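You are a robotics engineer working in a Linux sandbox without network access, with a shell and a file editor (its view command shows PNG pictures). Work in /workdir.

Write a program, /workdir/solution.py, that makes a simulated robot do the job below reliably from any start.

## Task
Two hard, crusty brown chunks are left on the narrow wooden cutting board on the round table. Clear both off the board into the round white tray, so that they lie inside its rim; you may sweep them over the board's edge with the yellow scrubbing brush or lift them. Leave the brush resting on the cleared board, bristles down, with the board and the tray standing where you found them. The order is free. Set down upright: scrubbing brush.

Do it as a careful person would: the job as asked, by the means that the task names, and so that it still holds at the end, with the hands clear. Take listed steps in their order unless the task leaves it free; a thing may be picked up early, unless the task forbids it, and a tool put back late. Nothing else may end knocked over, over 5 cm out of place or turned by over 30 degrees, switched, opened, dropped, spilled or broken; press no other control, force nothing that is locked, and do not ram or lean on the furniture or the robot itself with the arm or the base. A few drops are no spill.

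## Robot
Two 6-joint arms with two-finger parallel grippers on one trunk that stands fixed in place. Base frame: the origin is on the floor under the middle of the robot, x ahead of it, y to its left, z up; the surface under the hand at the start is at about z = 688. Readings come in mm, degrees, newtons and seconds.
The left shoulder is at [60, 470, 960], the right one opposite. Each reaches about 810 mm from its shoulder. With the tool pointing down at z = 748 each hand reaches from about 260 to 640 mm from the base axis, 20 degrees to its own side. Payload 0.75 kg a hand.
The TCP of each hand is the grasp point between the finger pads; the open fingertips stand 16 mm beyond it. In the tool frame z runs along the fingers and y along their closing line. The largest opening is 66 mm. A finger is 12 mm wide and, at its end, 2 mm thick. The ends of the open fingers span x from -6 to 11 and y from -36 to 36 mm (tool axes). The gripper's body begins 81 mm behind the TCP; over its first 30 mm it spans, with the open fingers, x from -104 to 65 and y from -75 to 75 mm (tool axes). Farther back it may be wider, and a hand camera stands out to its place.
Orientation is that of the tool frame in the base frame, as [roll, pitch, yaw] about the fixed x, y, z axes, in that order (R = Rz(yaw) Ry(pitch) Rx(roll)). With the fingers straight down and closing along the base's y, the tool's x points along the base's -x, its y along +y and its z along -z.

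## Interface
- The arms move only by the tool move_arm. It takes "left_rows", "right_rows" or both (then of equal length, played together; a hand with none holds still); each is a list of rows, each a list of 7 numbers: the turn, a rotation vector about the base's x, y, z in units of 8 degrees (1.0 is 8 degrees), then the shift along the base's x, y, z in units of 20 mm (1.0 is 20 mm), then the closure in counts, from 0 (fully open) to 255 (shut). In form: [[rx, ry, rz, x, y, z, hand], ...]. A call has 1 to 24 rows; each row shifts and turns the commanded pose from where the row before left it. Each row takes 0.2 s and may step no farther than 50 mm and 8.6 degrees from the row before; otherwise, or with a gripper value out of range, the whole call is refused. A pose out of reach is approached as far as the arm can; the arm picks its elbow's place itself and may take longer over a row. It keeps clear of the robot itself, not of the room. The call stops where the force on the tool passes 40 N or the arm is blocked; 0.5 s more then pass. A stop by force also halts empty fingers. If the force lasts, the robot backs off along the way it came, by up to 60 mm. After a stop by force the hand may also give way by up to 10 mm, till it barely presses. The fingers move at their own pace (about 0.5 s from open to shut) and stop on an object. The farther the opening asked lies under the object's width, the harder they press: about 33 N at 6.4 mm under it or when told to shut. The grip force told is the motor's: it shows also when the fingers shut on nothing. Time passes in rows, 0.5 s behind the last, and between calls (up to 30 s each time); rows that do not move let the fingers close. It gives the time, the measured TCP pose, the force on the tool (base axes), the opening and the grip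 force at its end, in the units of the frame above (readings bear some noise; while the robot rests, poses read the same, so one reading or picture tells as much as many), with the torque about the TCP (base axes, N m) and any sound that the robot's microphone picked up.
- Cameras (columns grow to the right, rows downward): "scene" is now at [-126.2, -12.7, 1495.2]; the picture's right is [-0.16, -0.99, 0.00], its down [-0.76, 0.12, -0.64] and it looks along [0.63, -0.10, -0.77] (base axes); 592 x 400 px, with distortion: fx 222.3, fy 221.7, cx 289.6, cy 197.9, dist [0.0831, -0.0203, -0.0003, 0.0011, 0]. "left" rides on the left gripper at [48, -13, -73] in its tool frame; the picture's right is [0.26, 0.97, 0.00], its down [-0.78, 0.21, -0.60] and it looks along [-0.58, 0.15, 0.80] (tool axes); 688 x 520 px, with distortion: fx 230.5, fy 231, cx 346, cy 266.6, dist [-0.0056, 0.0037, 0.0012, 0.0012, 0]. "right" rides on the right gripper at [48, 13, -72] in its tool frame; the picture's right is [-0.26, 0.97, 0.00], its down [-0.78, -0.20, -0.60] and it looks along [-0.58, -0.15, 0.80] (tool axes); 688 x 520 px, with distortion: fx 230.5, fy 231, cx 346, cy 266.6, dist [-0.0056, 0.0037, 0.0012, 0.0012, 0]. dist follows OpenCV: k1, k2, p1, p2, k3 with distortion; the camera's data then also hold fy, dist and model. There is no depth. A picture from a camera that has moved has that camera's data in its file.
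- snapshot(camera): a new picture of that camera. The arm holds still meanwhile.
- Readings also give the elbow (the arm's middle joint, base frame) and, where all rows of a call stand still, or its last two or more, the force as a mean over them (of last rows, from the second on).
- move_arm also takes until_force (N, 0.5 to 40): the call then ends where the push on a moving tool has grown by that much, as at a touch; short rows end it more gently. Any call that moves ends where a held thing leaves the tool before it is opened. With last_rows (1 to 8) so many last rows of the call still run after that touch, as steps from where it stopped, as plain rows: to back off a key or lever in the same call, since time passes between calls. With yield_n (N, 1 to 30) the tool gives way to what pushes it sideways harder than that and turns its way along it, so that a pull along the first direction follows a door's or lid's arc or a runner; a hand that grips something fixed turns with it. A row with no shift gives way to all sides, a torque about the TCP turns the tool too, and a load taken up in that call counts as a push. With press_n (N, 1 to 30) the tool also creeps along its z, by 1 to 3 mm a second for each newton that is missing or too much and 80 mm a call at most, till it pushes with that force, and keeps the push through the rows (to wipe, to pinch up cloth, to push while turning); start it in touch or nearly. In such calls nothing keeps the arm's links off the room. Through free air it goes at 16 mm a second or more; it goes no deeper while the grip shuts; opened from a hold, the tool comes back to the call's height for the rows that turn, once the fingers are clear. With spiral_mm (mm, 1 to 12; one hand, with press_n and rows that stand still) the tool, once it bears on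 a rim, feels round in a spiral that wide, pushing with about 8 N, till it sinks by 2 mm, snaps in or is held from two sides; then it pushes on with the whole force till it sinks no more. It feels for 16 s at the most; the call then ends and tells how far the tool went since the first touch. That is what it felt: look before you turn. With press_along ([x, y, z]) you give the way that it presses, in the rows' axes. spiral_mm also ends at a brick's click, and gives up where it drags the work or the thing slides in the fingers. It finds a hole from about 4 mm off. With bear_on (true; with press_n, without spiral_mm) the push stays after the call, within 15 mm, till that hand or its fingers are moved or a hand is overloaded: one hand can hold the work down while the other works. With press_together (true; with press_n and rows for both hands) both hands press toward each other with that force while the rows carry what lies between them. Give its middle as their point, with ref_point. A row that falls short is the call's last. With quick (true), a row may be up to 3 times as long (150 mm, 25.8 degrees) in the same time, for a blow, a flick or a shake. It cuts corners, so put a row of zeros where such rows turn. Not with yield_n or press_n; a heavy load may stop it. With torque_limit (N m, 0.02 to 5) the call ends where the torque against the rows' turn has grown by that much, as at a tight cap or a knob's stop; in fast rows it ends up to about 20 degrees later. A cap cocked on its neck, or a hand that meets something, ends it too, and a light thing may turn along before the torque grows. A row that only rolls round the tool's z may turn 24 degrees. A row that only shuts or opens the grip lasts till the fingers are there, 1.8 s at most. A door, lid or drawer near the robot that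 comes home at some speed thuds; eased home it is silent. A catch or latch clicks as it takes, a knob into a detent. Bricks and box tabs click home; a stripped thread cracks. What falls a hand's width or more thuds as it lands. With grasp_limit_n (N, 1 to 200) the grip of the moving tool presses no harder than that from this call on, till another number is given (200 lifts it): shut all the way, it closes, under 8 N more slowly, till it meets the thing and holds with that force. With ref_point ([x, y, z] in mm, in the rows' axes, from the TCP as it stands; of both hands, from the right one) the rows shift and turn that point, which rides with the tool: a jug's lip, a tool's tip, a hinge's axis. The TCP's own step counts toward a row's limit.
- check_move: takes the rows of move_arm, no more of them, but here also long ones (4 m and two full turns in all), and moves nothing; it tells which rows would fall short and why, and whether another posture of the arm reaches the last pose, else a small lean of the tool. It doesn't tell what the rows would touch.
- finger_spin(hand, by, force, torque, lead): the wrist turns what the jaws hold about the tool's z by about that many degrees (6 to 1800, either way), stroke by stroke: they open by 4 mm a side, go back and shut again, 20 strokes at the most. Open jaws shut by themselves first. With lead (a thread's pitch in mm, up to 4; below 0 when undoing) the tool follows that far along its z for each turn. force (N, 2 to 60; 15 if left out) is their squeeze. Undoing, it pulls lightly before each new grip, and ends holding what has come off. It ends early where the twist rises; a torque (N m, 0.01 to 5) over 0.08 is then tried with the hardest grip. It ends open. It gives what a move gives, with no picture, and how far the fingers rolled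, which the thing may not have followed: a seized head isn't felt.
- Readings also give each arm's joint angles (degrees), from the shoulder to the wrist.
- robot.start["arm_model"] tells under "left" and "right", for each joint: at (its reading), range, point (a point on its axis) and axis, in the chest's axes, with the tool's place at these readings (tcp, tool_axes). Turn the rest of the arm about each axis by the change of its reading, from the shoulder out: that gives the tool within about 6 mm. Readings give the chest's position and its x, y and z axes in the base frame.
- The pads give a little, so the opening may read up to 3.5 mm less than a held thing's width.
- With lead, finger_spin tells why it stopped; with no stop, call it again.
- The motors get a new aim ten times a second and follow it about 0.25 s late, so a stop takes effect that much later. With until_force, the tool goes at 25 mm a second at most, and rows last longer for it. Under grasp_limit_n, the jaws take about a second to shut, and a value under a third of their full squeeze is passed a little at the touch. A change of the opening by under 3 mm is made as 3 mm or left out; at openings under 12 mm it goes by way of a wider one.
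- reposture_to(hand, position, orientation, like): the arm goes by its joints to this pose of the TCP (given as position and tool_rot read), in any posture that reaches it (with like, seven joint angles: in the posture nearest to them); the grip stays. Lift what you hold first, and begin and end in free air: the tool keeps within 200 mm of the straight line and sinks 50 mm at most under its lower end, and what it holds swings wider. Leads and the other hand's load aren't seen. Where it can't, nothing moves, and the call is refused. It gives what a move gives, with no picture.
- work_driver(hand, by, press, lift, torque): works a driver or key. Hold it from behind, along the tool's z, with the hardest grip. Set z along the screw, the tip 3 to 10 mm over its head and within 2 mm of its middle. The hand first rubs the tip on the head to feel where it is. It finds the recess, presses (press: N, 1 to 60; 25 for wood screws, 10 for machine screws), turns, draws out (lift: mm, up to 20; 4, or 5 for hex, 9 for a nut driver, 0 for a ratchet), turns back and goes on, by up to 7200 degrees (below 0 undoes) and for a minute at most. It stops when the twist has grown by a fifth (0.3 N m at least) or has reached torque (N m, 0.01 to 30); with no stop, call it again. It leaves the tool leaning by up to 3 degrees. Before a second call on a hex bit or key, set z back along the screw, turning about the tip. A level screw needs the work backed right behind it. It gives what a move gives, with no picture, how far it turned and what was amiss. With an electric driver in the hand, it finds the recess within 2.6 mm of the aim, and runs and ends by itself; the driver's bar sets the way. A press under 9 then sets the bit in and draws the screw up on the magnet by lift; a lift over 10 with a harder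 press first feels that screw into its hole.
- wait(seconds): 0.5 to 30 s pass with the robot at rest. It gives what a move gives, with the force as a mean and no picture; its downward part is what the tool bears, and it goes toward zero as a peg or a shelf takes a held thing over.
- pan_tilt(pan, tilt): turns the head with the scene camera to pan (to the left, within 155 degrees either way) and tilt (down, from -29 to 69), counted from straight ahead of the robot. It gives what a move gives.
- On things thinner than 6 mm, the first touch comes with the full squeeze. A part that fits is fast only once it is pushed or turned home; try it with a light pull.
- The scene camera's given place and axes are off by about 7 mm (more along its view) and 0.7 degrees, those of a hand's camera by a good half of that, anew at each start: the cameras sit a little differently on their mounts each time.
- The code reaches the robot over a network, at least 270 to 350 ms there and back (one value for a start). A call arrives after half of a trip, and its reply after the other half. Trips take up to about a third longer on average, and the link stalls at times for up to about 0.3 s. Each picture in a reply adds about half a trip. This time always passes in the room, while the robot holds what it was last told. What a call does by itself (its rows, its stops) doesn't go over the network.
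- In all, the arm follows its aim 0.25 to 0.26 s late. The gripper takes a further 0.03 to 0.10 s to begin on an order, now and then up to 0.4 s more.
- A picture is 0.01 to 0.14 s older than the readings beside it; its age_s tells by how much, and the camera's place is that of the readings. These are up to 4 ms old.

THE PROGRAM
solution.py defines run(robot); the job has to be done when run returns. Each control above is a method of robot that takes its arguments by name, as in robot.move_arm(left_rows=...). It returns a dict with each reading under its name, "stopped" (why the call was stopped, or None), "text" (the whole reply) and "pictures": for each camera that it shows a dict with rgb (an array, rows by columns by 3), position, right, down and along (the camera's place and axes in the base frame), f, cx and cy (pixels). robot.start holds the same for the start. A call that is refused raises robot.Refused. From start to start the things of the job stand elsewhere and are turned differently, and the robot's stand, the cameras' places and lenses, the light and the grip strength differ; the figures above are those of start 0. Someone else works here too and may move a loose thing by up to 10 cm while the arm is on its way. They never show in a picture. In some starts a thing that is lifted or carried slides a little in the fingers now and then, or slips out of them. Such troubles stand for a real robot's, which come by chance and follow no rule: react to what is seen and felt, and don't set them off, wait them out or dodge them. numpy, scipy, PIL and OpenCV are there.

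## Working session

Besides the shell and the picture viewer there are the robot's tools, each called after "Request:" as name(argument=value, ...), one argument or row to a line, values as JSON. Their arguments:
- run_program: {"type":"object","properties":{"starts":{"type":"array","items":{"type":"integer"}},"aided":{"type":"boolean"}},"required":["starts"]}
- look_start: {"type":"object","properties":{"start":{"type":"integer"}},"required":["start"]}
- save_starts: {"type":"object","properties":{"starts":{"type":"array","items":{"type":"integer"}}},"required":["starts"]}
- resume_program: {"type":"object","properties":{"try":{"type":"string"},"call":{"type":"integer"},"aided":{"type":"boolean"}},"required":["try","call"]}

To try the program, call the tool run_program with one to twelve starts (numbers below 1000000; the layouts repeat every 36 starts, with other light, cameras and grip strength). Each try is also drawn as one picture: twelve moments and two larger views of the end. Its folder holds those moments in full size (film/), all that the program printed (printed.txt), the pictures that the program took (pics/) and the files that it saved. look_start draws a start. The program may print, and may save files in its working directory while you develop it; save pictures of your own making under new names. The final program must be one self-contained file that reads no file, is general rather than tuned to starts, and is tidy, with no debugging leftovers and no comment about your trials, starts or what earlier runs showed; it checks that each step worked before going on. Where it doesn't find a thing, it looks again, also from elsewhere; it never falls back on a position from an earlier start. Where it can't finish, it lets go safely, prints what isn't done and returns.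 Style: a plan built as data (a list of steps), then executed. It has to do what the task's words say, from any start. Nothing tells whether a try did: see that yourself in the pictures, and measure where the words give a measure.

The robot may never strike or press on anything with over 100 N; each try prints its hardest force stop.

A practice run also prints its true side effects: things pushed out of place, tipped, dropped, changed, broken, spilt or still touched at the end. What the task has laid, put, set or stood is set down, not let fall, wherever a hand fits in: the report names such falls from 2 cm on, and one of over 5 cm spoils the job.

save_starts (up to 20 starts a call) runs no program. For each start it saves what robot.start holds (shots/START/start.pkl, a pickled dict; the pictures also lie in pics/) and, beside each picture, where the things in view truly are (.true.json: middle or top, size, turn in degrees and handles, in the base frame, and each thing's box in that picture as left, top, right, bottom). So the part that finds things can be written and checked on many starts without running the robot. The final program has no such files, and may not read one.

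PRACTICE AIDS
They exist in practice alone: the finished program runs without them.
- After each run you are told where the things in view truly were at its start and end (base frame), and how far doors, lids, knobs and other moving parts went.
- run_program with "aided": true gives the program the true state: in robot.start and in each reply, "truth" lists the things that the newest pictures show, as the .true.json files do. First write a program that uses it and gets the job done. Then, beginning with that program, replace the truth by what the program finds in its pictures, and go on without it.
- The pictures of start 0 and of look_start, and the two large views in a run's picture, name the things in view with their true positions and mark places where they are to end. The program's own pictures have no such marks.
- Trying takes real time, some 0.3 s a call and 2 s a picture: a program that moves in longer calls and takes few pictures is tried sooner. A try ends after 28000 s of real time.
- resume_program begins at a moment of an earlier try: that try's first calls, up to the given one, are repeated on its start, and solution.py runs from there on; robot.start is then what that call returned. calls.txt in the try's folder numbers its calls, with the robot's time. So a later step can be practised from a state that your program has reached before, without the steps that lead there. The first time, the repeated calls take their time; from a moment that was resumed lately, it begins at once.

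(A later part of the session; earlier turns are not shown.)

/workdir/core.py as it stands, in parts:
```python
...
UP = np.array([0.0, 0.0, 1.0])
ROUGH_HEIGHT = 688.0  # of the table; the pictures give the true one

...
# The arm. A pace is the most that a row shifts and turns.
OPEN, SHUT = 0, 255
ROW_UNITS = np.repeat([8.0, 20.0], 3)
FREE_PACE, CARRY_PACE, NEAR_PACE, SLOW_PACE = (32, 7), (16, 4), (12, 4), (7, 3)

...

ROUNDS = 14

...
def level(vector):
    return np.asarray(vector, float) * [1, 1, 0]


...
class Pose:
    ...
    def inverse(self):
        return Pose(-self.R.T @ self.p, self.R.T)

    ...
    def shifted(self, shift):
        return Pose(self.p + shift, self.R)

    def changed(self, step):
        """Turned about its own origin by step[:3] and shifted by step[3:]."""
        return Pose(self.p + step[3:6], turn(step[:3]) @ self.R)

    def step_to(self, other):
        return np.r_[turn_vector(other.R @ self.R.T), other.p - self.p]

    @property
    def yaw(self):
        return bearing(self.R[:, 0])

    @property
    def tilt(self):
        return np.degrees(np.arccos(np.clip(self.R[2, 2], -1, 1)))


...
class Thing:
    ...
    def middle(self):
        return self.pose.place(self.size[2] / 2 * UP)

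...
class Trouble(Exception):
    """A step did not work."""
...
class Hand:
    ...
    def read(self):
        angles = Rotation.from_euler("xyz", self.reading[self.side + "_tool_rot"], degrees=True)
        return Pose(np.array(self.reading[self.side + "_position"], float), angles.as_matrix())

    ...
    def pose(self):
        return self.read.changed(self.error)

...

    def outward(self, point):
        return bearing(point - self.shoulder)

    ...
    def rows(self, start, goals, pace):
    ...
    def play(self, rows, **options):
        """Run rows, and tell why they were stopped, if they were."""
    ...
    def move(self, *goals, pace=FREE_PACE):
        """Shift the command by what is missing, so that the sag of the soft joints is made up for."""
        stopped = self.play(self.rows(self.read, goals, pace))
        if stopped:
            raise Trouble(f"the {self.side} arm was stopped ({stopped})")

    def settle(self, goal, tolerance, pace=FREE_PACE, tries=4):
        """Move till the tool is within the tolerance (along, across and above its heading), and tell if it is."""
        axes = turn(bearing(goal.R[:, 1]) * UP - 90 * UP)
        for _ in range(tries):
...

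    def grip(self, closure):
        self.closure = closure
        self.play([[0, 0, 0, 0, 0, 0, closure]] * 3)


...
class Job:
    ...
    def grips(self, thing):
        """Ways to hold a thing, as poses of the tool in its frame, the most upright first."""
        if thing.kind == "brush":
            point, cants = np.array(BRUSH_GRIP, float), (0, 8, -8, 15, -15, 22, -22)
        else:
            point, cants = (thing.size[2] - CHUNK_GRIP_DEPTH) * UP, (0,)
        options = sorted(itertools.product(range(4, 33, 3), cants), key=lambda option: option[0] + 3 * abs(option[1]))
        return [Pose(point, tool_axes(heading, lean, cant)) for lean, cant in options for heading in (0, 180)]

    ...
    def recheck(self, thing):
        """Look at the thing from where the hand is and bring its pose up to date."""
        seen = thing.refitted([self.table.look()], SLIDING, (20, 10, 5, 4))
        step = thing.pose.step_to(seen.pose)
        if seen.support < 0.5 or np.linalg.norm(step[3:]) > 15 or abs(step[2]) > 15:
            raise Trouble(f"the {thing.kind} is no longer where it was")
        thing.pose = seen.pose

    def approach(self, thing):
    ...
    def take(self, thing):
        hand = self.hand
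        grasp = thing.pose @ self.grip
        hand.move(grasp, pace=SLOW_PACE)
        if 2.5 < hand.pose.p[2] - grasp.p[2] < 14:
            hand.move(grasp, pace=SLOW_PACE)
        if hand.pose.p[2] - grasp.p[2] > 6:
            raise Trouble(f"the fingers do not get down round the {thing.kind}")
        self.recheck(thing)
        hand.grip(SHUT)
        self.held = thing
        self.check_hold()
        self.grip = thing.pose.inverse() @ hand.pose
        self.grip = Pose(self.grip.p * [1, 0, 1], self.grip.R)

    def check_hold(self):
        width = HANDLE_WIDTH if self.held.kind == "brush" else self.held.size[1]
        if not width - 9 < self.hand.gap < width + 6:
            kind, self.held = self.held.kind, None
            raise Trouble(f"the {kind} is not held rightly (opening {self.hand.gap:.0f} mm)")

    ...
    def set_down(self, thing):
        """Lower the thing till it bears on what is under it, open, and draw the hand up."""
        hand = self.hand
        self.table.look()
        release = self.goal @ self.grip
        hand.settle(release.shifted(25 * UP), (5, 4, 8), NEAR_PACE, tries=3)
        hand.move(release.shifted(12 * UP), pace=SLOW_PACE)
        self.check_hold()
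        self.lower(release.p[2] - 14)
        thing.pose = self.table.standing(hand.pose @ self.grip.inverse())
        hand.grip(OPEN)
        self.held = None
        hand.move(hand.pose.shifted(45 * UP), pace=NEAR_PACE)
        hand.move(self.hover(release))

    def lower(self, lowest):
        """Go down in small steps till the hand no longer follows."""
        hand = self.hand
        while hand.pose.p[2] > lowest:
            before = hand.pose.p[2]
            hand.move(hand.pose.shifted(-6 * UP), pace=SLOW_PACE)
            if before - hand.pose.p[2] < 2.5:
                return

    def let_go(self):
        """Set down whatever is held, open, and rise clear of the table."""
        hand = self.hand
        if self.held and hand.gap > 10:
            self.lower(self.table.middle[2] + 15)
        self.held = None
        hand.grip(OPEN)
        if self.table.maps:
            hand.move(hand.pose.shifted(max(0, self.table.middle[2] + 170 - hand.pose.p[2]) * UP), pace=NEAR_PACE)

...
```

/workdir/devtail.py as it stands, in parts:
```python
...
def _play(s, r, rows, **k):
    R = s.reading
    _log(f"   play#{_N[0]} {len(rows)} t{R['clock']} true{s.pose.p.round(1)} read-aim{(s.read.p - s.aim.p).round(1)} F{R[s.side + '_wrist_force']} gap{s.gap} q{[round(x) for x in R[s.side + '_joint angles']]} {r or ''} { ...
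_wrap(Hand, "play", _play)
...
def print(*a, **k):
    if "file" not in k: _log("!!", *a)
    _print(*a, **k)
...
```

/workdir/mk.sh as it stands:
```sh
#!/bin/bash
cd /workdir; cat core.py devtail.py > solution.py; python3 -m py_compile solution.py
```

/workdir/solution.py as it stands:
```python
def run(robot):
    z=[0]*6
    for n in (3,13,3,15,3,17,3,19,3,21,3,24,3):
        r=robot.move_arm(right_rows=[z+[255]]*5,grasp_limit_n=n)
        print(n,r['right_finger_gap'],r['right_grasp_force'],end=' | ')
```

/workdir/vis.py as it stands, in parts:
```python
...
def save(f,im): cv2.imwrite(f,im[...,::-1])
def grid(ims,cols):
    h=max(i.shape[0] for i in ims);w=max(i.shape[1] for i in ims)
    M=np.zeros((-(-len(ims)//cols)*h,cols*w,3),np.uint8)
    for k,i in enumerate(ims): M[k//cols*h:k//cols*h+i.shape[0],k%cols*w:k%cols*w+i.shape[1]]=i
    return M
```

Request:
resume_program(
  try="006_start0",
  call=18,
)

```text
start 0: the program ran to its end; ended at 56 s after 13 calls; force stops 0; side effects: panela is still touched; picture: runs/008_start0/film.png
truly, at the start (base frame, mm): panela block middle [375.0, -106.0, 730.0], turned -135.0 degrees; coffee tray top [460.0, 84.0, 705.0], turned -135.0 degrees; panela block middle [290.0, -21.0, 730.0], turned -135.0 degrees; scrubbing brush middle [552.0, -138.0, 741.0], turned 27.0 degrees; fruit board middle [332.0, -64.0, 706.0], turned -45.0 degrees; fabric flower bouquet middle [621.0, 147.0, 941.0], turned -134.0 degrees; round tray middle [460.0, 84.0, 726.0], turned -135.0 degrees; glass vase middle [677.0, 167.0, 800.0], turned -135.0 degrees
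truly, at the end (base frame, mm): panela block middle [375.0, -107.0, 730.0], turned -135.0 degrees; coffee tray top [460.0, 84.0, 705.0], turned -135.0 degrees; panela block middle [290.0, -21.0, 730.0], turned -135.0 degrees; scrubbing brush middle [552.0, -138.0, 741.0], turned 27.0 degrees; fruit board middle [332.0, -63.0, 706.0], turned -45.0 degrees; round tray middle [460.0, 84.0, 726.0], turned -135.0 degrees; glass vase middle [677.0, 167.0, 800.0], turned -135.0 degrees
3 49.0 2.8 | 13 46.7 11.1 | 3 48.3 4.6 | 15 46.4 15.2 | 3 47.9 5.2 | 17 46.4 15.1 | 3 48.3 4.2 | 19 46.0 16.7 | 3 47.9 5.4 | 21 46.0 16.6 | 3 47.5 5.4 | 24 45.2 17.7 | 3 47.1 5.3 |
```

```bash
cd /workdir; python3 - <<'E'
s=open('core.py').read()
s=s.replace('''    def grip(self, closure):
        self.closure = closure
        self.play([[0, 0, 0, 0, 0, 0, closure]] * 3)
''','''    def shut(self, force):
        """Meet the thing softly, and only then squeeze it with this force."""
        self.closure = SHUT
        for limit in (TOUCH_FORCE, force):
            self.play([[0, 0, 0, 0, 0, 0, SHUT]] * 3, grasp_limit_n=limit)

    def open(self):
        self.closure = OPEN
        self.play([[0, 0, 0, 0, 0, 0, OPEN]] * 3)
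''')
s=s.replace("hand.grip(SHUT)","hand.shut(GRIP_FORCES[thing.kind])").replace("hand.grip(OPEN)","hand.open()")
s=s.replace('''OPEN, SHUT = 0, 255
''','''OPEN, SHUT = 0, 255
TOUCH_FORCE, GRIP_FORCES = 4, {"chunk": 10, "brush": 25}  # N; a chunk crumbles in a hard grip
''')
s=s.replace("ROUNDS = 14","ROUNDS = 5")
open('core.py','w').write(s)
s=open('devtail.py').read()
s=s.replace("gap{s.gap} q","gap{s.gap}/{R[s.side + '_grasp_force']} q")
open('devtail.py','w').write(s)
E
./mk.sh
```

```text
(no output)
```

Request:
run_program(
  starts=[0],
)

```text
start 0: the program ran to its end; ended at 145 s after 91 calls; force stops 0; side effects: none; picture: runs/009_start0/film.png
truly, at the start (base frame, mm): panela block middle [375.0, -106.0, 730.0], turned -135.0 degrees; coffee tray top [460.0, 84.0, 705.0], turned -135.0 degrees; panela block middle [290.0, -21.0, 730.0], turned -135.0 degrees; scrubbing brush middle [552.0, -138.0, 741.0], turned 27.0 degrees; fruit board middle [332.0, -64.0, 706.0], turned -45.0 degrees; fabric flower bouquet middle [621.0, 147.0, 941.0], turned -134.0 degrees; round tray middle [460.0, 84.0, 726.0], turned -135.0 degrees; glass vase middle [677.0, 167.0, 800.0], turned -135.0 degrees
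truly, at the end (base frame, mm): panela block middle [470.0, 22.0, 723.0], turned -125.0 degrees; coffee tray top [458.0, 82.0, 705.0], turned -135.0 degrees; panela block middle [398.0, 74.0, 723.0], turned -125.0 degrees; scrubbing brush middle [578.0, -48.0, 741.0], turned 27.0 degrees; fruit board middle [332.0, -63.0, 706.0], turned -45.0 degrees; round tray middle [458.0, 82.0, 726.0], turned -135.0 degrees; fabric flower bouquet middle [621.0, 147.0, 941.0], turned -134.0 degrees; wicker basket middle [820.0, -410.0, 931.0], turned -135.0 degrees; glass vase middle [677.0, 167.0, 800.0], turned -135.0 degrees
Trouble: the brush is no longer where it was
Trouble: the fingers do not get down round the brush
Not done
```

```bash
cd /workdir; sed -n '14,200p' runs/009_start0/dev.txt | cut -c1-170
```

```text
== choose_grip chunk(70, 50, 35) p[ 375.2 -106.2  706.8] yaw 45.0 tilt 0 s 0.97
   grip [ 0.37  0.   -0.93] tilt 22 goal [473.  24. 700.] 54 slack 198 36
== approach chunk(70, 50, 35) p[ 375.2 -106.2  706.8] yaw 45.0 tilt 0 s 0.97
   play#11 8 t19.6 true[ 369.7 -116.5  843. ] read-aim[2.  0.1 3.9] F[5.4, 3.8, 4.6] gap66.1/0.1 q[49, 21, 0, 109, 0, 27, 7]  
   look err [-1.9 -1.5  2.8 -2.8 -1.4 -3. ] n 364
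   refit chunk(70, 50, 35) p[ 374.6 -106.7  706.8] yaw 45.1 tilt 0 s 1.00 [ 0.   0.   0.1 -0.7 -0.5  0. ]
   play#13 5 t22.8 true[ 369.7 -111.4  788.2] read-aim[-2.9 -4.5  3.3] F[-8.5, -10.2, 5.3] gap66.1/0.2 q[49, 29, 0, 108, -1, 22, 8]  
   look err [-1.8 -1.4  2.9 -3.2 -0.8 -3.4] n 229
   refit chunk(70, 50, 35) p[ 374.5 -106.6  706.8] yaw 44.7 tilt 0 s 0.99 [ 0.   0.  -0.4 -0.   0.1  0. ]
   play#15 2 t25.4 true[ 374.5 -105.8  773.1] read-aim[-2.9 -3.7  2.6] F[-8.6, -9.8, 6.0] gap66.1/0.1 q[49, 32, 0, 107, -2, 19, 10]  
   look err [-1.8 -1.4  2.9 -3.1 -0.6 -3.7] n 208
   refit chunk(70, 50, 35) p[ 374.7 -106.8  706.8] yaw 44.6 tilt 0 s 0.96 [ 0.   0.  -0.   0.2 -0.2  0. ]
   play#17 1 t27.6 true[ 375.  -106.5  768.5] read-aim[-2.6 -3.4  3.3] F[-8.5, -10.6, 4.7] gap66.1/0.1 q[49, 32, 0, 107, -3, 19, 11]  
== take chunk(70, 50, 35) p[ 374.7 -106.8  706.8] yaw 44.6 tilt 0 s 0.97
   play#18 5 t29.5 true[ 372.4 -106.5  734.6] read-aim[-4.9 -3.   4.1] F[-8.3, -9.0, 7.7] gap66.1/0.0 q[49, 37, 0, 106, -2, 15, 9]  
   look err [-1.7 -1.2  2.9 -3.2 -0.4 -4.1] n 114
   refit chunk(70, 50, 35) p[ 374.8 -106.8  706.8] yaw 44.1 tilt 0 s 0.83 [ 0.   0.  -0.5  0.1 -0.   0. ]
   play#20 3 t33.3 true[ 374.9 -105.   734.6] read-aim[-2.3 -1.7  4.5] F[-7.6, -8.8, 6.3] gap48.6/2.6 q[49, 37, 0, 106, -3, 14, 11]  
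   play#21 3 t34.7 true[ 374.9 -104.9  734.6] read-aim[-2.3 -1.6  4.5] F[-4.1, -6.1, 4.3] gap47.5/7.8 q[49, 37, 0, 106, -4, 14, 12]  
== carry chunk(70, 50, 35) p[ 374.8 -106.8  706.8] yaw 44.1 tilt 0 s 0.97
   play#22 4 t36.4 true[ 371.7 -108.7  774.8] read-aim[ -6.5  -4.5 -16.3] F[6.2, 8.1, -11.8] gap47.5/8.2 q[49, 31, 0, 106, -2, 22, 9]  
   play#23 2 t37.6 true[ 375.7 -106.3  794. ] read-aim[ -6.6  -4.9 -17.9] F[3.8, 6.3, -11.3] gap47.5/8.6 q[49, 29, 0, 106, -2, 23, 9]  
   play#24 11 t40.7 true[476.2  27.6 808.9] read-aim[-4.3 -2.8 -4.6] F[-20.0, -21.9, 0.9] gap47.5/8.2 q[49, 56, 0, 51, 4, 49, -4]  
   play#25 1 t41.8 true[475.4  26.  796.3] read-aim[-2.8 -2.3 -3.9] F[-20.6, -23.2, 0.9] gap47.5/7.8 q[49, 57, 0, 50, 4, 49, -4]  
== set_down chunk(70, 50, 35) p[ 374.8 -106.8  706.8] yaw 44.1 tilt 0 s 0.97
   look err [-1.8 -1.6  2.1 -0.3 -0.2 -3.4] n 85
   play#27 4 t44.7 true[475.5  26.2 757.5] read-aim[-1.2 -1.6  1. ] F[3.1, 2.3, 4.9] gap47.5/8.4 q[49, 61, 0, 50, 5, 46, -6]  
   play#28 3 t46.2 true[474.   25.6 740.1] read-aim[-1.1 -1.6  1.4] F[4.3, 5.3, 3.5] gap47.5/8.3 q[49, 62, 0, 51, 5, 44, -6]  
   play#29 1 t47.2 true[473.2  24.8 732. ] read-aim[-1.9 -2.4 -0.7] F[-1.6, -1.9, 3.9] gap47.5/7.6 q[49, 63, 0, 51, 5, 43, -6]  
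   play#30 1 t48.3 true[473.2  24.9 729.2] read-aim[-1.9 -2.3  2.5] F[-11.2, -13.0, 8.1] gap47.5/8.2 q[49, 63, 0, 51, 5, 43, -6]  
   play#31 1 t49.3 true[474.2  25.8 728. ] read-aim[-0.9 -1.4  7.3] F[-17.9, -20.0, 14.0] gap47.5/8.2 q[49, 64, 0, 51, 6, 43, -7]  
   play#32 3 t51.0 true[473.2  26.8 724.1] read-aim[-1.9 -0.4  3.4] F[-13.5, -13.4, 7.5] gap65.7/0.0 q[49, 64, 0, 50, 6, 43, -7]  
   play#33 4 t52.7 true[467.8  21.9 737.4] read-aim[ -7.3  -5.3 -28.3] F[19.7, 23.4, -10.0] gap66.1/0.1 q[49, 62, 0, 51, 6, 46, -6]  
   play#34 3 t54.2 true[469.2  18.8 831.3] read-aim[ -4.4  -1.2 -27. ] F[18.5, 22.3, -5.4] gap66.1/0.1 q[49, 51, 0, 55, 4, 51, -5]  
== choose_grip chunk(70, 50, 35) p[288.9 -20.2 706.8] yaw 44.1 tilt 0 s 0.94
   grip [ 0.37  0.   -0.93] tilt 22 goal [400.  77. 700.] 54 slack 172 36
== approach chunk(70, 50, 35) p[288.9 -20.2 706.8] yaw 44.1 tilt 0 s 0.94
   play#36 9 t57.2 true[283.7 -29.  858.5] read-aim[-0.1 -1.  -4.8] F[6.1, 11.3, 0.0] gap66.1/0.0 q[66, 23, 0, 101, -14, 35, 35]  
   look err [-1.7 -2.   2.5 -3.4  0.6 -2.4] n 285
   refit chunk(70, 50, 35) p[288.4 -20.  706.8] yaw 44.9 tilt 0 s 0.96 [ 0.   0.   0.8 -0.5  0.2  0. ]
   play#38 6 t60.6 true[285.2 -22.3 795.4] read-aim[-3.3 -3.3  1.8] F[-6.2, -12.8, 4.8] gap66.1/0.1 q[65, 32, 0, 101, -13, 27, 34]  
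   play#39 1 t61.6 true[287.9 -19.9 788.9] read-aim[-3.8 -3.2  1.9] F[-6.4, -13.2, 5.4] gap66.1/0.0 q[65, 33, 0, 100, -13, 27, 34]  
   look err [-1.6 -1.8  2.8 -3.4  0.3 -3.7] n 144
   refit chunk(70, 50, 35) p[288.5 -20.5 706.8] yaw 44.4 tilt 0 s 0.98 [ 0.   0.  -0.5  0.1 -0.5  0. ]
   play#41 2 t64.2 true[291.  -21.5 774.2] read-aim[-1.2 -4.2  2.4] F[-5.2, -13.8, 7.1] gap66.1/0.0 q[65, 35, 0, 100, -15, 25, 37]  
   look err [-1.6 -1.8  2.9 -3.2 -0.  -3.4] n 104
   refit chunk(70, 50, 35) p[288.7 -20.7 706.8] yaw 44.2 tilt 0 s 0.96 [ 0.   0.  -0.3  0.1 -0.2  0. ]
   play#43 1 t66.4 true[289.3 -19.8 768.1] read-aim[-0.6 -3.4  2.7] F[-2.9, -9.4, 5.0] gap66.1/0.0 q[65, 36, 0, 100, -16, 24, 38]  
== take chunk(70, 50, 35) p[288.7 -20.7 706.8] yaw 44.2 tilt 0 s 0.94
   play#44 5 t68.2 true[287.2 -21.7 733.4] read-aim[-2.  -4.4  2.3] F[-5.9, -12.7, 6.9] gap66.1/0.1 q[66, 40, 0, 99, -19, 21, 41]  
   look err [-1.6 -1.8  2.9 -3.2 -0.  -3.4] n 31
   refit chunk(70, 50, 35) p[289.2 -21.3 706.8] yaw 44.2 tilt 0 s 0.84 [ 0.   0.   0.   0.5 -0.6  0. ]
   play#46 3 t72.0 true[288.1 -20.5 733.3] read-aim[-1.1 -3.2  2.2] F[-2.6, -8.6, 6.3] gap48.6/2.8 q[66, 40, 0, 99, -20, 21, 42]  
   play#47 3 t73.5 true[288.2 -20.4 733.2] read-aim[-1.  -3.1  2.1] F[-5.7, -11.9, 7.1] gap47.5/8.3 q[65, 40, 0, 99, -19, 21, 41]  
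== carry chunk(70, 50, 35) p[289.2 -21.3 706.8] yaw 44.2 tilt 0 s 0.94
   play#48 4 t75.2 true[287.5 -24.4 773.1] read-aim[ -2.6  -6.2 -19. ] F[6.1, 13.0, -11.4] gap47.5/8.1 q[65, 35, 0, 99, -15, 28, 36]  
   play#49 2 t76.4 true[288.5 -20.1 794.8] read-aim[ -3.2  -4.9 -18.4] F[6.9, 15.0, -10.4] gap47.5/8.4 q[65, 32, 0, 99, -14, 29, 35]  
   play#50 10 t79.3 true[399.9  78.6 807.5] read-aim[-3.4 -3.4 -5.1] F[-16.0, -24.7, 2.0] gap47.5/8.0 q[58, 56, 0, 51, 0, 50, 7]  
   play#51 1 t80.3 true[400.5  77.  794.1] read-aim[-3.  -3.5 -5.2] F[-16.2, -25.6, 1.7] gap47.5/7.6 q[58, 57, 0, 50, 0, 51, 7]  
== set_down chunk(70, 50, 35) p[289.2 -21.3 706.8] yaw 44.2 tilt 0 s 0.94
   look err [-1.8 -1.9  2.3 -0.   0.4 -4.2] n 50
   play#53 4 t83.1 true[403.5  78.8 757. ] read-aim[ 0.3 -1.8  0.6] F[4.4, 5.1, 2.5] gap47.5/7.9 q[58, 61, 0, 51, 0, 46, 7]  
   play#54 3 t84.7 true[399.9  75.8 736. ] read-aim[-0.  -3.  -1.6] F[-7.2, -12.9, 4.6] gap47.5/7.8 q[58, 62, 0, 52, 0, 44, 7]  
   play#55 1 t85.7 true[399.1  74.8 731.5] read-aim[-0.8 -4.  -0.1] F[-12.0, -21.5, 8.9] gap47.5/8.3 q[58, 63, 0, 52, -1, 44, 7]  
   play#56 1 t86.8 true[400.   76.1 731.1] read-aim[ 0.1 -2.7  5.5] F[-13.6, -23.1, 11.9] gap47.5/8.3 q[58, 63, 0, 51, -1, 44, 7]  
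   play#57 3 t88.4 true[399.7  76.3 725.6] read-aim[-0.2 -2.5  0. ] F[-7.1, -11.7, 5.3] gap66.1/0.0 q[58, 64, 0, 51, -1, 43, 7]  
   play#58 4 t90.1 true[396.9  70.6 743. ] read-aim[ -3.   -8.2 -27.6] F[16.2, 24.2, -10.2] gap66.1/0.0 q[58, 61, 0, 52, -1, 47, 7]  
   play#59 3 t91.6 true[394.8  71.3 828.1] read-aim[ -0.7  -3.6 -28.1] F[15.9, 25.0, -5.5] gap66.1/0.1 q[58, 52, 0, 54, 0, 52, 7]  
== choose_grip brush(163, 63, 84) p[ 553.6 -140.8  693.8] yaw 27.0 tilt 0 s 0.93
   grip [ 0.12  0.   -0.99] tilt 7 goal [331. -64. 707.] -45 slack 38 112
== approach brush(163, 63, 84) p[ 553.6 -140.8  693.8] yaw 27.0 tilt 0 s 0.93
   play#61 12 t95.2 true[ 546.7 -138.7  901.1] read-aim[-1.1  1.8  4.5] F[4.1, 3.2, 5.9] gap66.1/0.0 q[34, 47, 0, 47, 1, 77, 9]  
   look err [-2.1 -1.1  2.   1.3 -1.3 -0.6] n 240
   refit brush(163, 63, 84) p[ 551.8 -140.2  693.8] yaw 25.5 tilt 0 s 0.70 [ 0.   0.  -1.5 -1.8  0.6  0. ]
   play#63 8 t98.9 true[ 548.2 -141.2  819.7] read-aim[-2.   2.1  5.4] F[4.5, 3.5, 5.4] gap66.1/0.2 q[34, 52, 0, 53, 1, 68, 10]  
   look err [-2.1 -0.9  2.3  1.2 -1.4 -1.8] n 116
   refit brush(163, 63, 84) p[ 547.1 -144.4  693.8] yaw 59.1 tilt 0 s 0.05 [ 0.   0.  33.6 -4.7 -4.2  0. ]
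!! Trouble: the brush is no longer where it was
== let_go 
   play#65 3 t101.6 true[ 547.6 -141.7  817.2] read-aim[-2.5  1.7  4.1] F[2.5, 1.4, 5.6] gap66.1/0.0 q[34, 52, 0, 53, 1, 68, 10]  
   play#66 4 t103.3 true[ 543.  -145.   833.6] read-aim[ -7.1  -1.6 -26. ] F[-4.4, -2.2, -7.5] gap66.1/0.1 q[34, 52, 0, 50, 1, 74, 10]  
== survey 
   play#67 10 t106.1 true[279.9 -53.1 971. ] read-aim[  0.7   0.8 -18.7] F[1.5, 1.4, -8.0] gap66.1/0.1 q[61, 24, 0, 73, 2, 84, 1]  
   look err [-1.4 -1.6  2.1  0.5  0.7 -0. ] n 400
   play#69 4 t109.3 true[ 376.6  -90.2 1022.9] read-aim[-2.   1.4  0.4] F[-14.9, -18.0, -8.9] gap66.1/0.0 q[49, 27, 0, 59, 2, 92, 1]  
   look err [-1.7 -1.4  1.8  0.8 -0.4  0.9] n 418
   play#71 6 t112.9 true[ 499.4 -161.9  949.3] read-aim[-2.   3.1  5.9] F[1.9, 2.1, 6.3] gap66.1/0.1 q[34, 28, 0, 73, 2, 65, 1]  
   look err [-2.2 -1.2  2.1  0.1 -1.6 -0.5] n 228
   found
      tray(260, 260, 52) p[456.   77.3 693.8] yaw 0.0 tilt 0 s 0.58
      board(260, 100, 13) p[331.6 -63.7 693.8] yaw 134.9 tilt 0 s 0.94
      brush(163, 63, 84) p[576.  -50.8 693.8] yaw 27.0 tilt 0 s 0.88
      chunk(70, 50, 35) p[399.2  77.2 699.8] yaw 57.0 tilt 0 s 0.83
      chunk(70, 50, 35) p[473.9  23.5 699.8] yaw 54.5 tilt 0 s 0.79 []
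== choose_grip brush(163, 63, 84) p[576.  -50.8 693.8] yaw 27.0 tilt 0 s 0.88
   grip [ 0.52  0.   -0.86] tilt 31 goal [332. -64. 707.] -45 slack 43 86
== approach brush(163, 63, 84) p[576.  -50.8 693.8] yaw 27.0 tilt 0 s 0.88
   play#74 7 t118.2 true[555.9 -64.4 856.3] read-aim[-3.3 -1.  -1.5] F[-13.0, -12.0, 2.5] gap66.1/0.0 q[41, 47, 0, 62, -9, 43, 23]  
   look err [-2.3 -1.1  2.1  0.5 -0.6 -2.1] n 57
   refit brush(163, 63, 84) p[577.9 -51.5 693.8] yaw 29.1 tilt 0 s 0.70 [ 0.   0.   2.1  1.9 -0.7  0. ]
   play#76 4 t121.1 true[573.  -52.6 816.7] read-aim[-5.6 -0.6 -3.6] F[-19.0, -15.9, 4.2] gap66.1/0.1 q[41, 54, 0, 56, -8, 40, 19]  
   look err [-2.3 -1.1  2.1  0.5 -0.6 -2.1] n 38
   refit brush(163, 63, 84) p[571.1 -55.1 693.8] yaw 28.3 tilt 0 s 0.65 [ 0.   0.  -0.8 -6.8 -3.5  0. ]
   play#78 2 t123.6 true[571.6 -54.6 806.2] read-aim[-2.4  1.2 -1.2] F[6.9, 5.9, 3.3] gap66.1/0.0 q[41, 54, 0, 58, -8, 37, 21]  
   look err [-2.3 -1.1  2.1  0.5 -0.6 -2.1] n 35
   refit brush(163, 63, 84) p[563.2 -58.8 693.8] yaw 27.0 tilt 0 s 0.79 [ 0.   0.  -1.3 -7.8 -3.7  0. ]
   play#80 2 t126.2 true[558.1 -63.9 781.1] read-aim[ -4.9  -2.6 -17.9] F[17.1, 14.0, -3.6] gap66.1/0.1 q[41, 54, 0, 63, -11, 35, 24]  
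   play#81 2 t127.4 true[556.6 -62.8 783.2] read-aim[ -8.9  -5.3 -32.5] F[6.0, 5.9, -7.4] gap66.1/0.1 q[41, 53, 0, 63, -11, 36, 25]  
   play#82 2 t128.7 true[559.8 -60.7 796.2] read-aim[ -9.6  -5.9 -34.1] F[0.4, -0.4, -7.8] gap66.1/0.0 q[41, 52, 0, 63, -11, 36, 25]  
== take brush(163, 63, 84) p[563.2 -58.8 693.8] yaw 27.0 tilt 0 s 0.88
   play#83 5 t130.6 true[566.7 -53.1 799.2] read-aim[-3.5  1.   1.3] F[-5.2, -5.4, 5.3] gap66.1/0.1 q[41, 53, 0, 62, -11, 32, 25]  
!! Trouble: the fingers do not get down round the brush
== let_go 
   play#84 3 t132.0 true[566.8 -53.2 798.6] read-aim[-3.4  0.9  0.7] F[-4.4, -4.6, 5.0] gap66.1/0.1 q[41, 53, 0, 62, -11, 32, 25]  
   play#85 6 t134.1 true[562.7 -57.  829. ] read-aim[ -7.5  -2.9 -34.1] F[-1.5, -1.3, -8.8] gap66.1/0.1 q[41, 50, 0, 61, -9, 39, 23]  
== survey 
   play#86 11 t137.2 true[281.4 -51.5 980.1] read-aim[  1.8   1.1 -17.8] F[0.1, 0.8, -7.6] gap66.1/0.0 q[61, 24, 0, 71, 3, 86, 0]  
   look err [-1.4 -1.6  2.   0.3  0.5 -0. ] n 405
   play#88 4 t140.5 true[ 374.5  -90.2 1022.4] read-aim[-3.   1.8  0.8] F[-16.2, -17.8, -9.2] gap66.1/0.0 q[50, 26, 0, 61, 2, 91, 1]  
   look err [-1.7 -1.4  1.8  0.8 -0.3  0.8] n 418
   play#90 6 t144.2 true[ 501.1 -163.3  948.8] read-aim[-1.3  2.   5.9] F[0.7, 1.8, 5.7] gap66.1/0.1 q[34, 28, 0, 72, 2, 66, 1]  
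   look err [-2.2 -1.2  2.1  0.1 -1.8 -0.6] n 241
   found
      tray(260, 260, 52) p[456.1  77.1 693.8] yaw 0.0 tilt 0 s 0.57
      board(260, 100, 13) p[331.6 -63.7 693.8] yaw 134.8 tilt 0 s 0.95
      brush(163, 63, 84) p[575.8 -51.  693.8] yaw 26.7 tilt 0 s 0.87
      chunk(70, 50, 35) p[399.2  76.8 699.8] yaw 56.6 tilt 0 s 0.86
      chunk(70, 50, 35) p[474.   23.7 699.8] yaw 54.6 tilt 0 s 0.72 []
!! Not done
```

View /workdir/runs/009_start0/film.png

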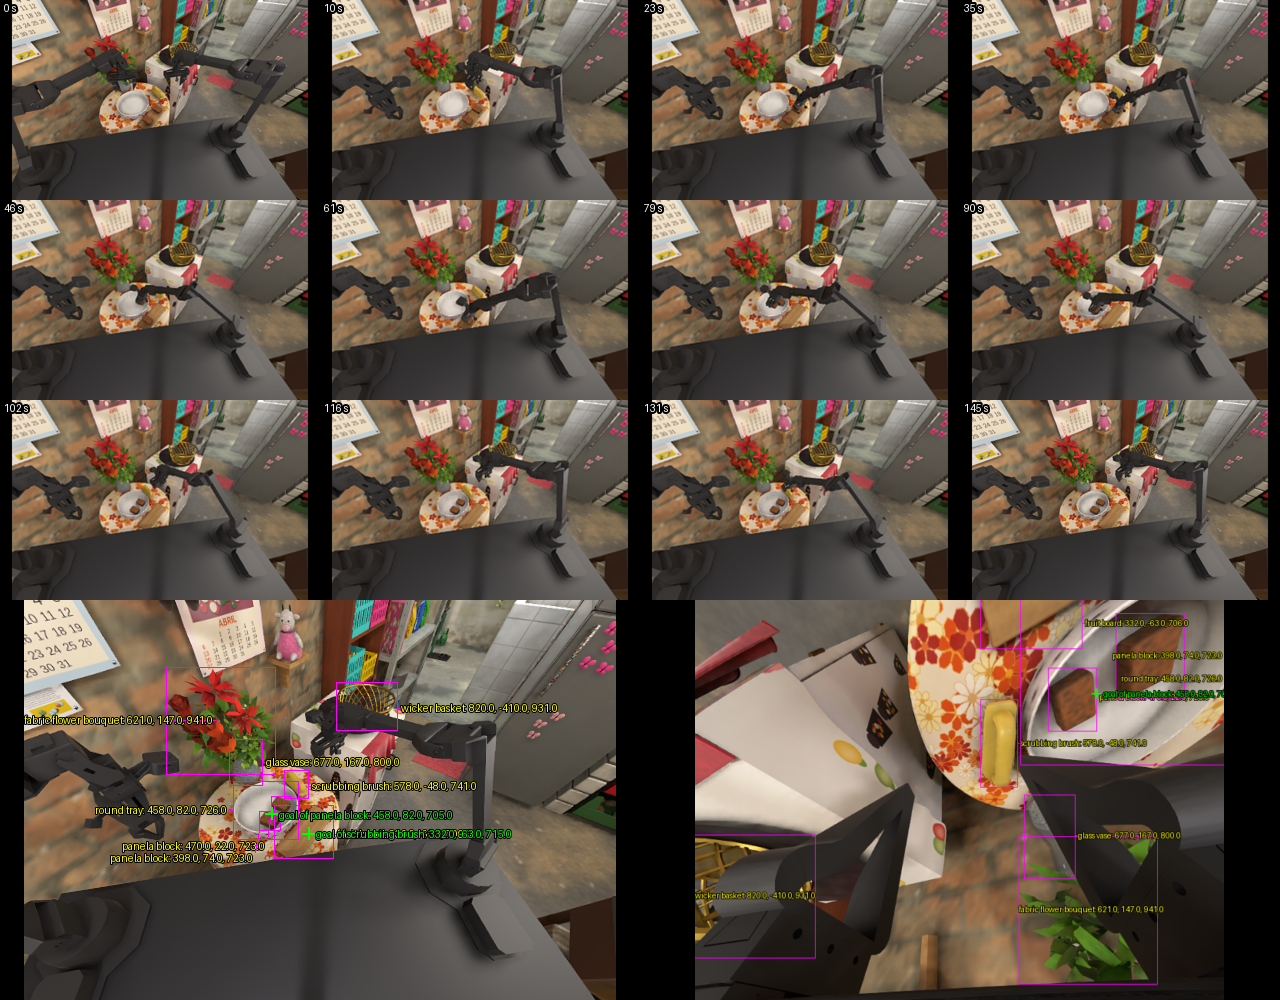

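```bash
cd /workdir; cat > dv.py <<'E'
# usage: dv.py run call call ...  -> montage of the pictures of these calls
import sys,pickle,vis,cv2,numpy as np
C=pickle.load(open(f'runs/{sys.argv[1]}/calls.pkl','rb'))
ims=[]
for a in sys.argv[2:]:
    for p in C[int(a)][2]['pictures'].values():
        im=p['rgb'].copy(); cv2.putText(im,a,(5,20),0,0.7,(0,255,255),2); ims.append(im)
vis.save('v/a.png',cv2.resize(vis.grid(ims,3),None,fx=0.8,fy=0.8,interpolation=cv2.INTER_AREA))
E
python3 dv.py 009_start0 62 64 75 77 79 26 52 45 72; python3 - <<'E'
import pickle,numpy as np
C=pickle.load(open('/workdir/runs/009_start0/calls.pkl','rb'))
print(C[0][2]['arm_model']['right'])
E
```

```text
{'at': [37.16, 11.44, 0.0, 89.59, -0.03, 79.6, 36.98], 'range': [[-175.0, 175.0], [-104.0, 70.0], [0.0, 0.0], [2.0, 178.0], [-175.0, 175.0], [-105.0, 126.0], [-175.0, 175.0]], 'point': [[60.0, -470.0, -48.0], [60.0, -470.0, 0.0], [60.0, -470.0, 0.0], [153.9, -398.8, 282.2], [310.4, -280.2, 244.0], [388.6, -220.9, 224.9], [387.7, -221.7, 120.1]], 'axis': [[0.0, 0.0, 1.0], [-0.6041, 0.7969, 0.0], [0.0, 0.0, 0.0], [-0.6041, 0.7969, 0.0], [0.7822, 0.5929, -0.1912], [-0.6042, 0.7969, -0.0005], [-0.0083, -0.007, -0.9999]], 'slides': [False, False, False, False, False, False, False], 'tcp': [387.0, -222.3, 25.1], 'tool_axes': [[-1.0, -0.0024, 0.0075], [-0.0024, 1.0, -0.0069], [-0.0075, -0.007, -0.9999]]}
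```

View /workdir/v/a.png

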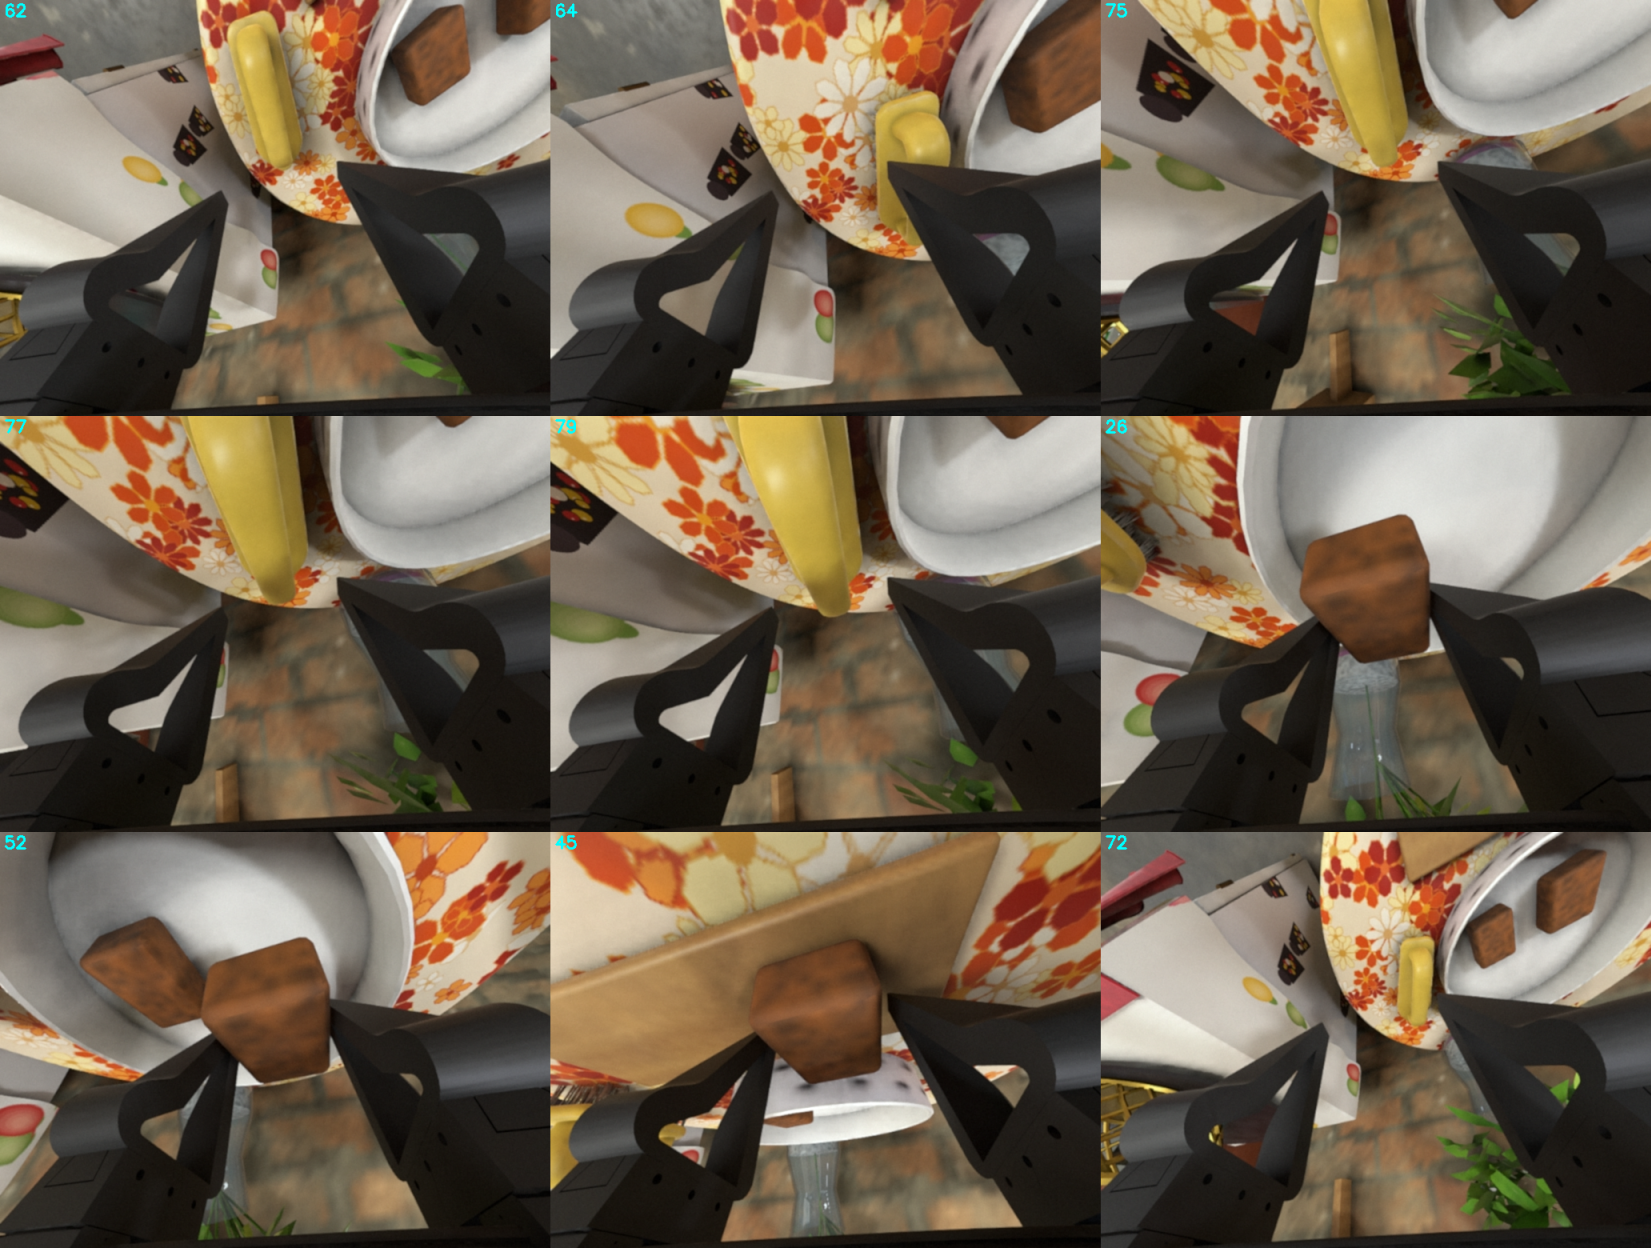

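```bash
cd /workdir; python3 - <<'E'
s=open('core.py').read()
s=s.replace('''        """Shift the command by what is missing, so that the sag of the soft joints is made up for."""
        stopped = self.play(self.rows(self.read, goals, pace))
''','''        """Shift the command by what is missing, so that the sag of the soft joints is made up for.

        Friction keeps a rising hand well under its command and a sinking one near it; turning round takes that up.
        """
        rise = goals[-1].p[2] - self.pose.p[2]
        lag = min(self.lag, RISING_LAG) if rise > 8 else max(self.lag, SINKING_LAG) if rise < -4 else self.lag
        stopped = self.play(self.rows(self.read.shifted((lag - self.lag) * UP), goals, pace))
''')
s=s.replace('''    def outward(self, point):''','''    @property
    def lag(self):
        """How far the hand is above its command."""
        return self.read.p[2] - self.aim.p[2]

    def outward(self, point):''')
s=s.replace('''    def shut(self, force):''','''    def sink(self, goal):
        """Go down to the goal in steps too small to press hard. Tells whether something bore the hand before that."""
        while self.pose.p[2] > goal.p[2] + 2:
            before, lag = self.pose.p[2], self.lag
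            self.move(Pose(level(goal.p) + max(goal.p[2], before - SINK_STEP) * UP, goal.R), pace=SLOW_PACE)
            if self.lag > max(BEARING_LAG, lag + 0.6 * min(SINK_STEP, before - goal.p[2])):
                return True
        return False

    def shut(self, force):''')
s=s.replace('''OPEN, SHUT = 0, 255
''','''OPEN, SHUT = 0, 255
RISING_LAG, SINKING_LAG, BEARING_LAG, SINK_STEP = -14, -4, 8, 6
''')
s=s.replace('''        hand.move(grasp, pace=SLOW_PACE)
        if 2.5 < hand.pose.p[2] - grasp.p[2] < 14:
            hand.move(grasp, pace=SLOW_PACE)
        if hand.pose.p[2] - grasp.p[2] > 6:
''','''        if hand.sink(grasp) and hand.pose.p[2] - grasp.p[2] > 6:
''')
s=s.replace('''        step = thing.pose.step_to(seen.pose)
        if seen.support < 0.5 or np.linalg.norm(step[3:]) > 15 or abs(step[2]) > 15:
            raise Trouble(f"the {thing.kind} is no longer where it was")
        thing.pose = seen.pose
''','''        change = thing.pose.inverse() @ seen.pose
        if seen.support < 0.45 or np.any(abs(change.p) > (22, 15, 1)) or abs(change.yaw) > 15:
            raise Trouble(f"the {thing.kind} is no longer where it was")
        if thing.kind == "brush":  # from close by, its ends do not show well
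            change = Pose(change.p * [0, 1, 0], change.R)
        thing.pose = thing.pose @ change
''')
s=s.replace('''        hand.move(release.shifted(12 * UP), pace=SLOW_PACE)
        self.check_hold()
        self.lower(release.p[2] - 14)
''','''        self.check_hold()
        hand.sink(release.shifted(-16 * UP))
''')
s=s.replace('''    def lower(self, lowest):
        """Go down in small steps till the hand no longer follows."""
        hand = self.hand
        while hand.pose.p[2] > lowest:
            before = hand.pose.p[2]
            hand.move(hand.pose.shifted(-6 * UP), pace=SLOW_PACE)
            if before - hand.pose.p[2] < 2.5:
                return

''','')
s=s.replace("self.lower(self.table.middle[2] + 15)","hand.sink(Pose(level(hand.pose.p) + (self.table.middle[2] + 15) * UP, hand.pose.R))")
s=s.replace("range(4, 33, 3)","range(4, 44, 3)").replace("ROUNDS = 5","ROUNDS = 8")
open('core.py','w').write(s)
E
./mk.sh
```

```text
(no output)
```

Request:
run_program(
  starts=[2,17,25,6],
)

```text
start 2: the program ran to its end; ended at 171 s after 116 calls; force stops 0; side effects: none; picture: runs/010_start2/film.png
truly, at the start (base frame, mm): panela block middle [375.0, -106.0, 730.0], turned -135.0 degrees; coffee tray top [460.0, 84.0, 705.0], turned -135.0 degrees; panela block middle [290.0, -21.0, 730.0], turned -135.0 degrees; scrubbing brush middle [571.0, -125.0, 742.0], turned -54.0 degrees; fruit board middle [332.0, -64.0, 706.0], turned -45.0 degrees; fabric flower bouquet middle [621.0, 147.0, 941.0], turned -134.0 degrees; round tray middle [460.0, 84.0, 726.0], turned -135.0 degrees
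truly, at the end (base frame, mm): panela block middle [473.0, 23.0, 723.0], turned -126.0 degrees; coffee tray top [458.0, 81.0, 705.0], turned -135.0 degrees; panela block middle [395.0, 78.0, 723.0], turned -125.0 degrees; scrubbing brush middle [347.0, -61.0, 754.0], turned -45.0 degrees; fruit board middle [333.0, -63.0, 706.0], turned -45.0 degrees; round tray middle [458.0, 81.0, 726.0], turned -135.0 degrees; fabric flower bouquet middle [621.0, 147.0, 941.0], turned -134.0 degrees; wicker basket middle [820.0, -410.0, 931.0], turned -135.0 degrees; glass vase middle [677.0, 168.0, 800.0], turned -135.0 degrees
Done: both chunks lie in the tray and the brush stands on the board.

start 17: the program ran to its end; ended at 164 s after 116 calls; force stops 0; side effects: none; picture: runs/010_start17/film.png
truly, at the start (base frame, mm): panela block middle [446.0, -177.0, 730.0], turned -135.0 degrees; coffee tray top [531.0, 13.0, 705.0], turned -135.0 degrees; panela block middle [361.0, -92.0, 730.0], turned -135.0 degrees; scrubbing brush middle [653.0, -167.0, 741.0], turned -135.0 degrees; fruit board middle [403.0, -134.0, 706.0], turned -45.0 degrees; round tray middle [531.0, 13.0, 726.0], turned -135.0 degrees; fabric flower bouquet middle [692.0, 77.0, 941.0], turned -134.0 degrees; glass vase middle [748.0, 97.0, 800.0], turned -135.0 degrees
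truly, at the end (base frame, mm): panela block middle [535.0, -43.0, 723.0], turned -133.0 degrees; coffee tray top [530.0, 13.0, 705.0], turned -135.0 degrees; panela block middle [470.0, 16.0, 723.0], turned -134.0 degrees; scrubbing brush middle [405.0, -135.0, 754.0], turned 134.0 degrees; fruit board middle [403.0, -134.0, 706.0], turned -45.0 degrees; round tray middle [530.0, 13.0, 726.0], turned -135.0 degrees; fabric flower bouquet middle [692.0, 77.0, 941.0], turned -134.0 degrees; wicker basket middle [891.0, -481.0, 931.0], turned -135.0 degrees; glass vase middle [748.0, 97.0, 800.0], turned -135.0 degrees
Done: both chunks lie in the tray and the brush stands on the board.

start 25: the program ran to its end; ended at 172 s after 306 calls; force stops 0; side effects: none; picture: runs/010_start25/film.png
truly, at the start (base frame, mm): panela block middle [340.0, -141.0, 730.0], turned -135.0 degrees; coffee tray top [425.0, 48.0, 705.0], turned -135.0 degrees; panela block middle [255.0, -56.0, 730.0], turned -135.0 degrees; scrubbing brush middle [547.0, -132.0, 741.0], turned -135.0 degrees; fruit board middle [297.0, -99.0, 706.0], turned -45.0 degrees; fabric flower bouquet middle [585.0, 112.0, 941.0], turned -134.0 degrees; round tray middle [425.0, 48.0, 726.0], turned -135.0 degrees; glass vase middle [642.0, 132.0, 800.0], turned -135.0 degrees
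truly, at the end (base frame, mm): panela block middle [340.0, -141.0, 730.0], turned -135.0 degrees; coffee tray top [425.0, 48.0, 705.0], turned -135.0 degrees; panela block middle [232.0, -52.0, 729.0], turned -136.0 degrees; scrubbing brush middle [547.0, -132.0, 741.0], turned -135.0 degrees; fruit board middle [297.0, -99.0, 706.0], turned -45.0 degrees; round tray middle [425.0, 48.0, 726.0], turned -135.0 degrees; fabric flower bouquet middle [585.0, 112.0, 941.0], turned -134.0 degrees; glass vase middle [642.0, 132.0, 800.0], turned -135.0 degrees; wicker basket middle [785.0, -445.0, 931.0], turned -135.0 degrees
Trouble: the right arm was stopped (stopped in row 5 (right hand): the held thing left the tool; the commanded pose is now the measured one)
Trouble: no grip takes the chunk to its place
Trouble: no grip takes the chunk to its place
Trouble: no grip takes the chunk to its place
Not done

start 6: the program ran to its end; ended at 173 s after 117 calls; force stops 0; side effects: none; picture: runs/010_start6/film.png
truly, at the start (base frame, mm): panela block middle [410.0, -141.0, 730.0], turned -135.0 degrees; coffee tray top [495.0, 48.0, 705.0], turned -135.0 degrees; panela block middle [325.0, -56.0, 730.0], turned -135.0 degrees; scrubbing brush middle [583.0, -160.0, 741.0], turned -135.0 degrees; fruit board middle [368.0, -99.0, 706.0], turned -45.0 degrees; round tray middle [495.0, 48.0, 726.0], turned -135.0 degrees; fabric flower bouquet middle [656.0, 112.0, 941.0], turned -134.0 degrees; glass vase middle [713.0, 132.0, 800.0], turned -135.0 degrees
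truly, at the end (base frame, mm): panela block middle [504.0, -5.0, 723.0], turned -131.0 degrees; coffee tray top [493.0, 47.0, 705.0], turned -135.0 degrees; panela block middle [435.0, 52.0, 723.0], turned -130.0 degrees; scrubbing brush middle [365.0, -106.0, 754.0], turned 135.0 degrees; fruit board middle [368.0, -99.0, 706.0], turned -45.0 degrees; round tray middle [493.0, 47.0, 726.0], turned -135.0 degrees; fabric flower bouquet middle [656.0, 112.0, 941.0], turned -134.0 degrees; glass vase middle [713.0, 132.0, 800.0], turned -135.0 degrees; wicker basket middle [856.0, -445.0, 931.0], turned -135.0 degrees
Done: both chunks lie in the tray and the brush stands on the board.
```

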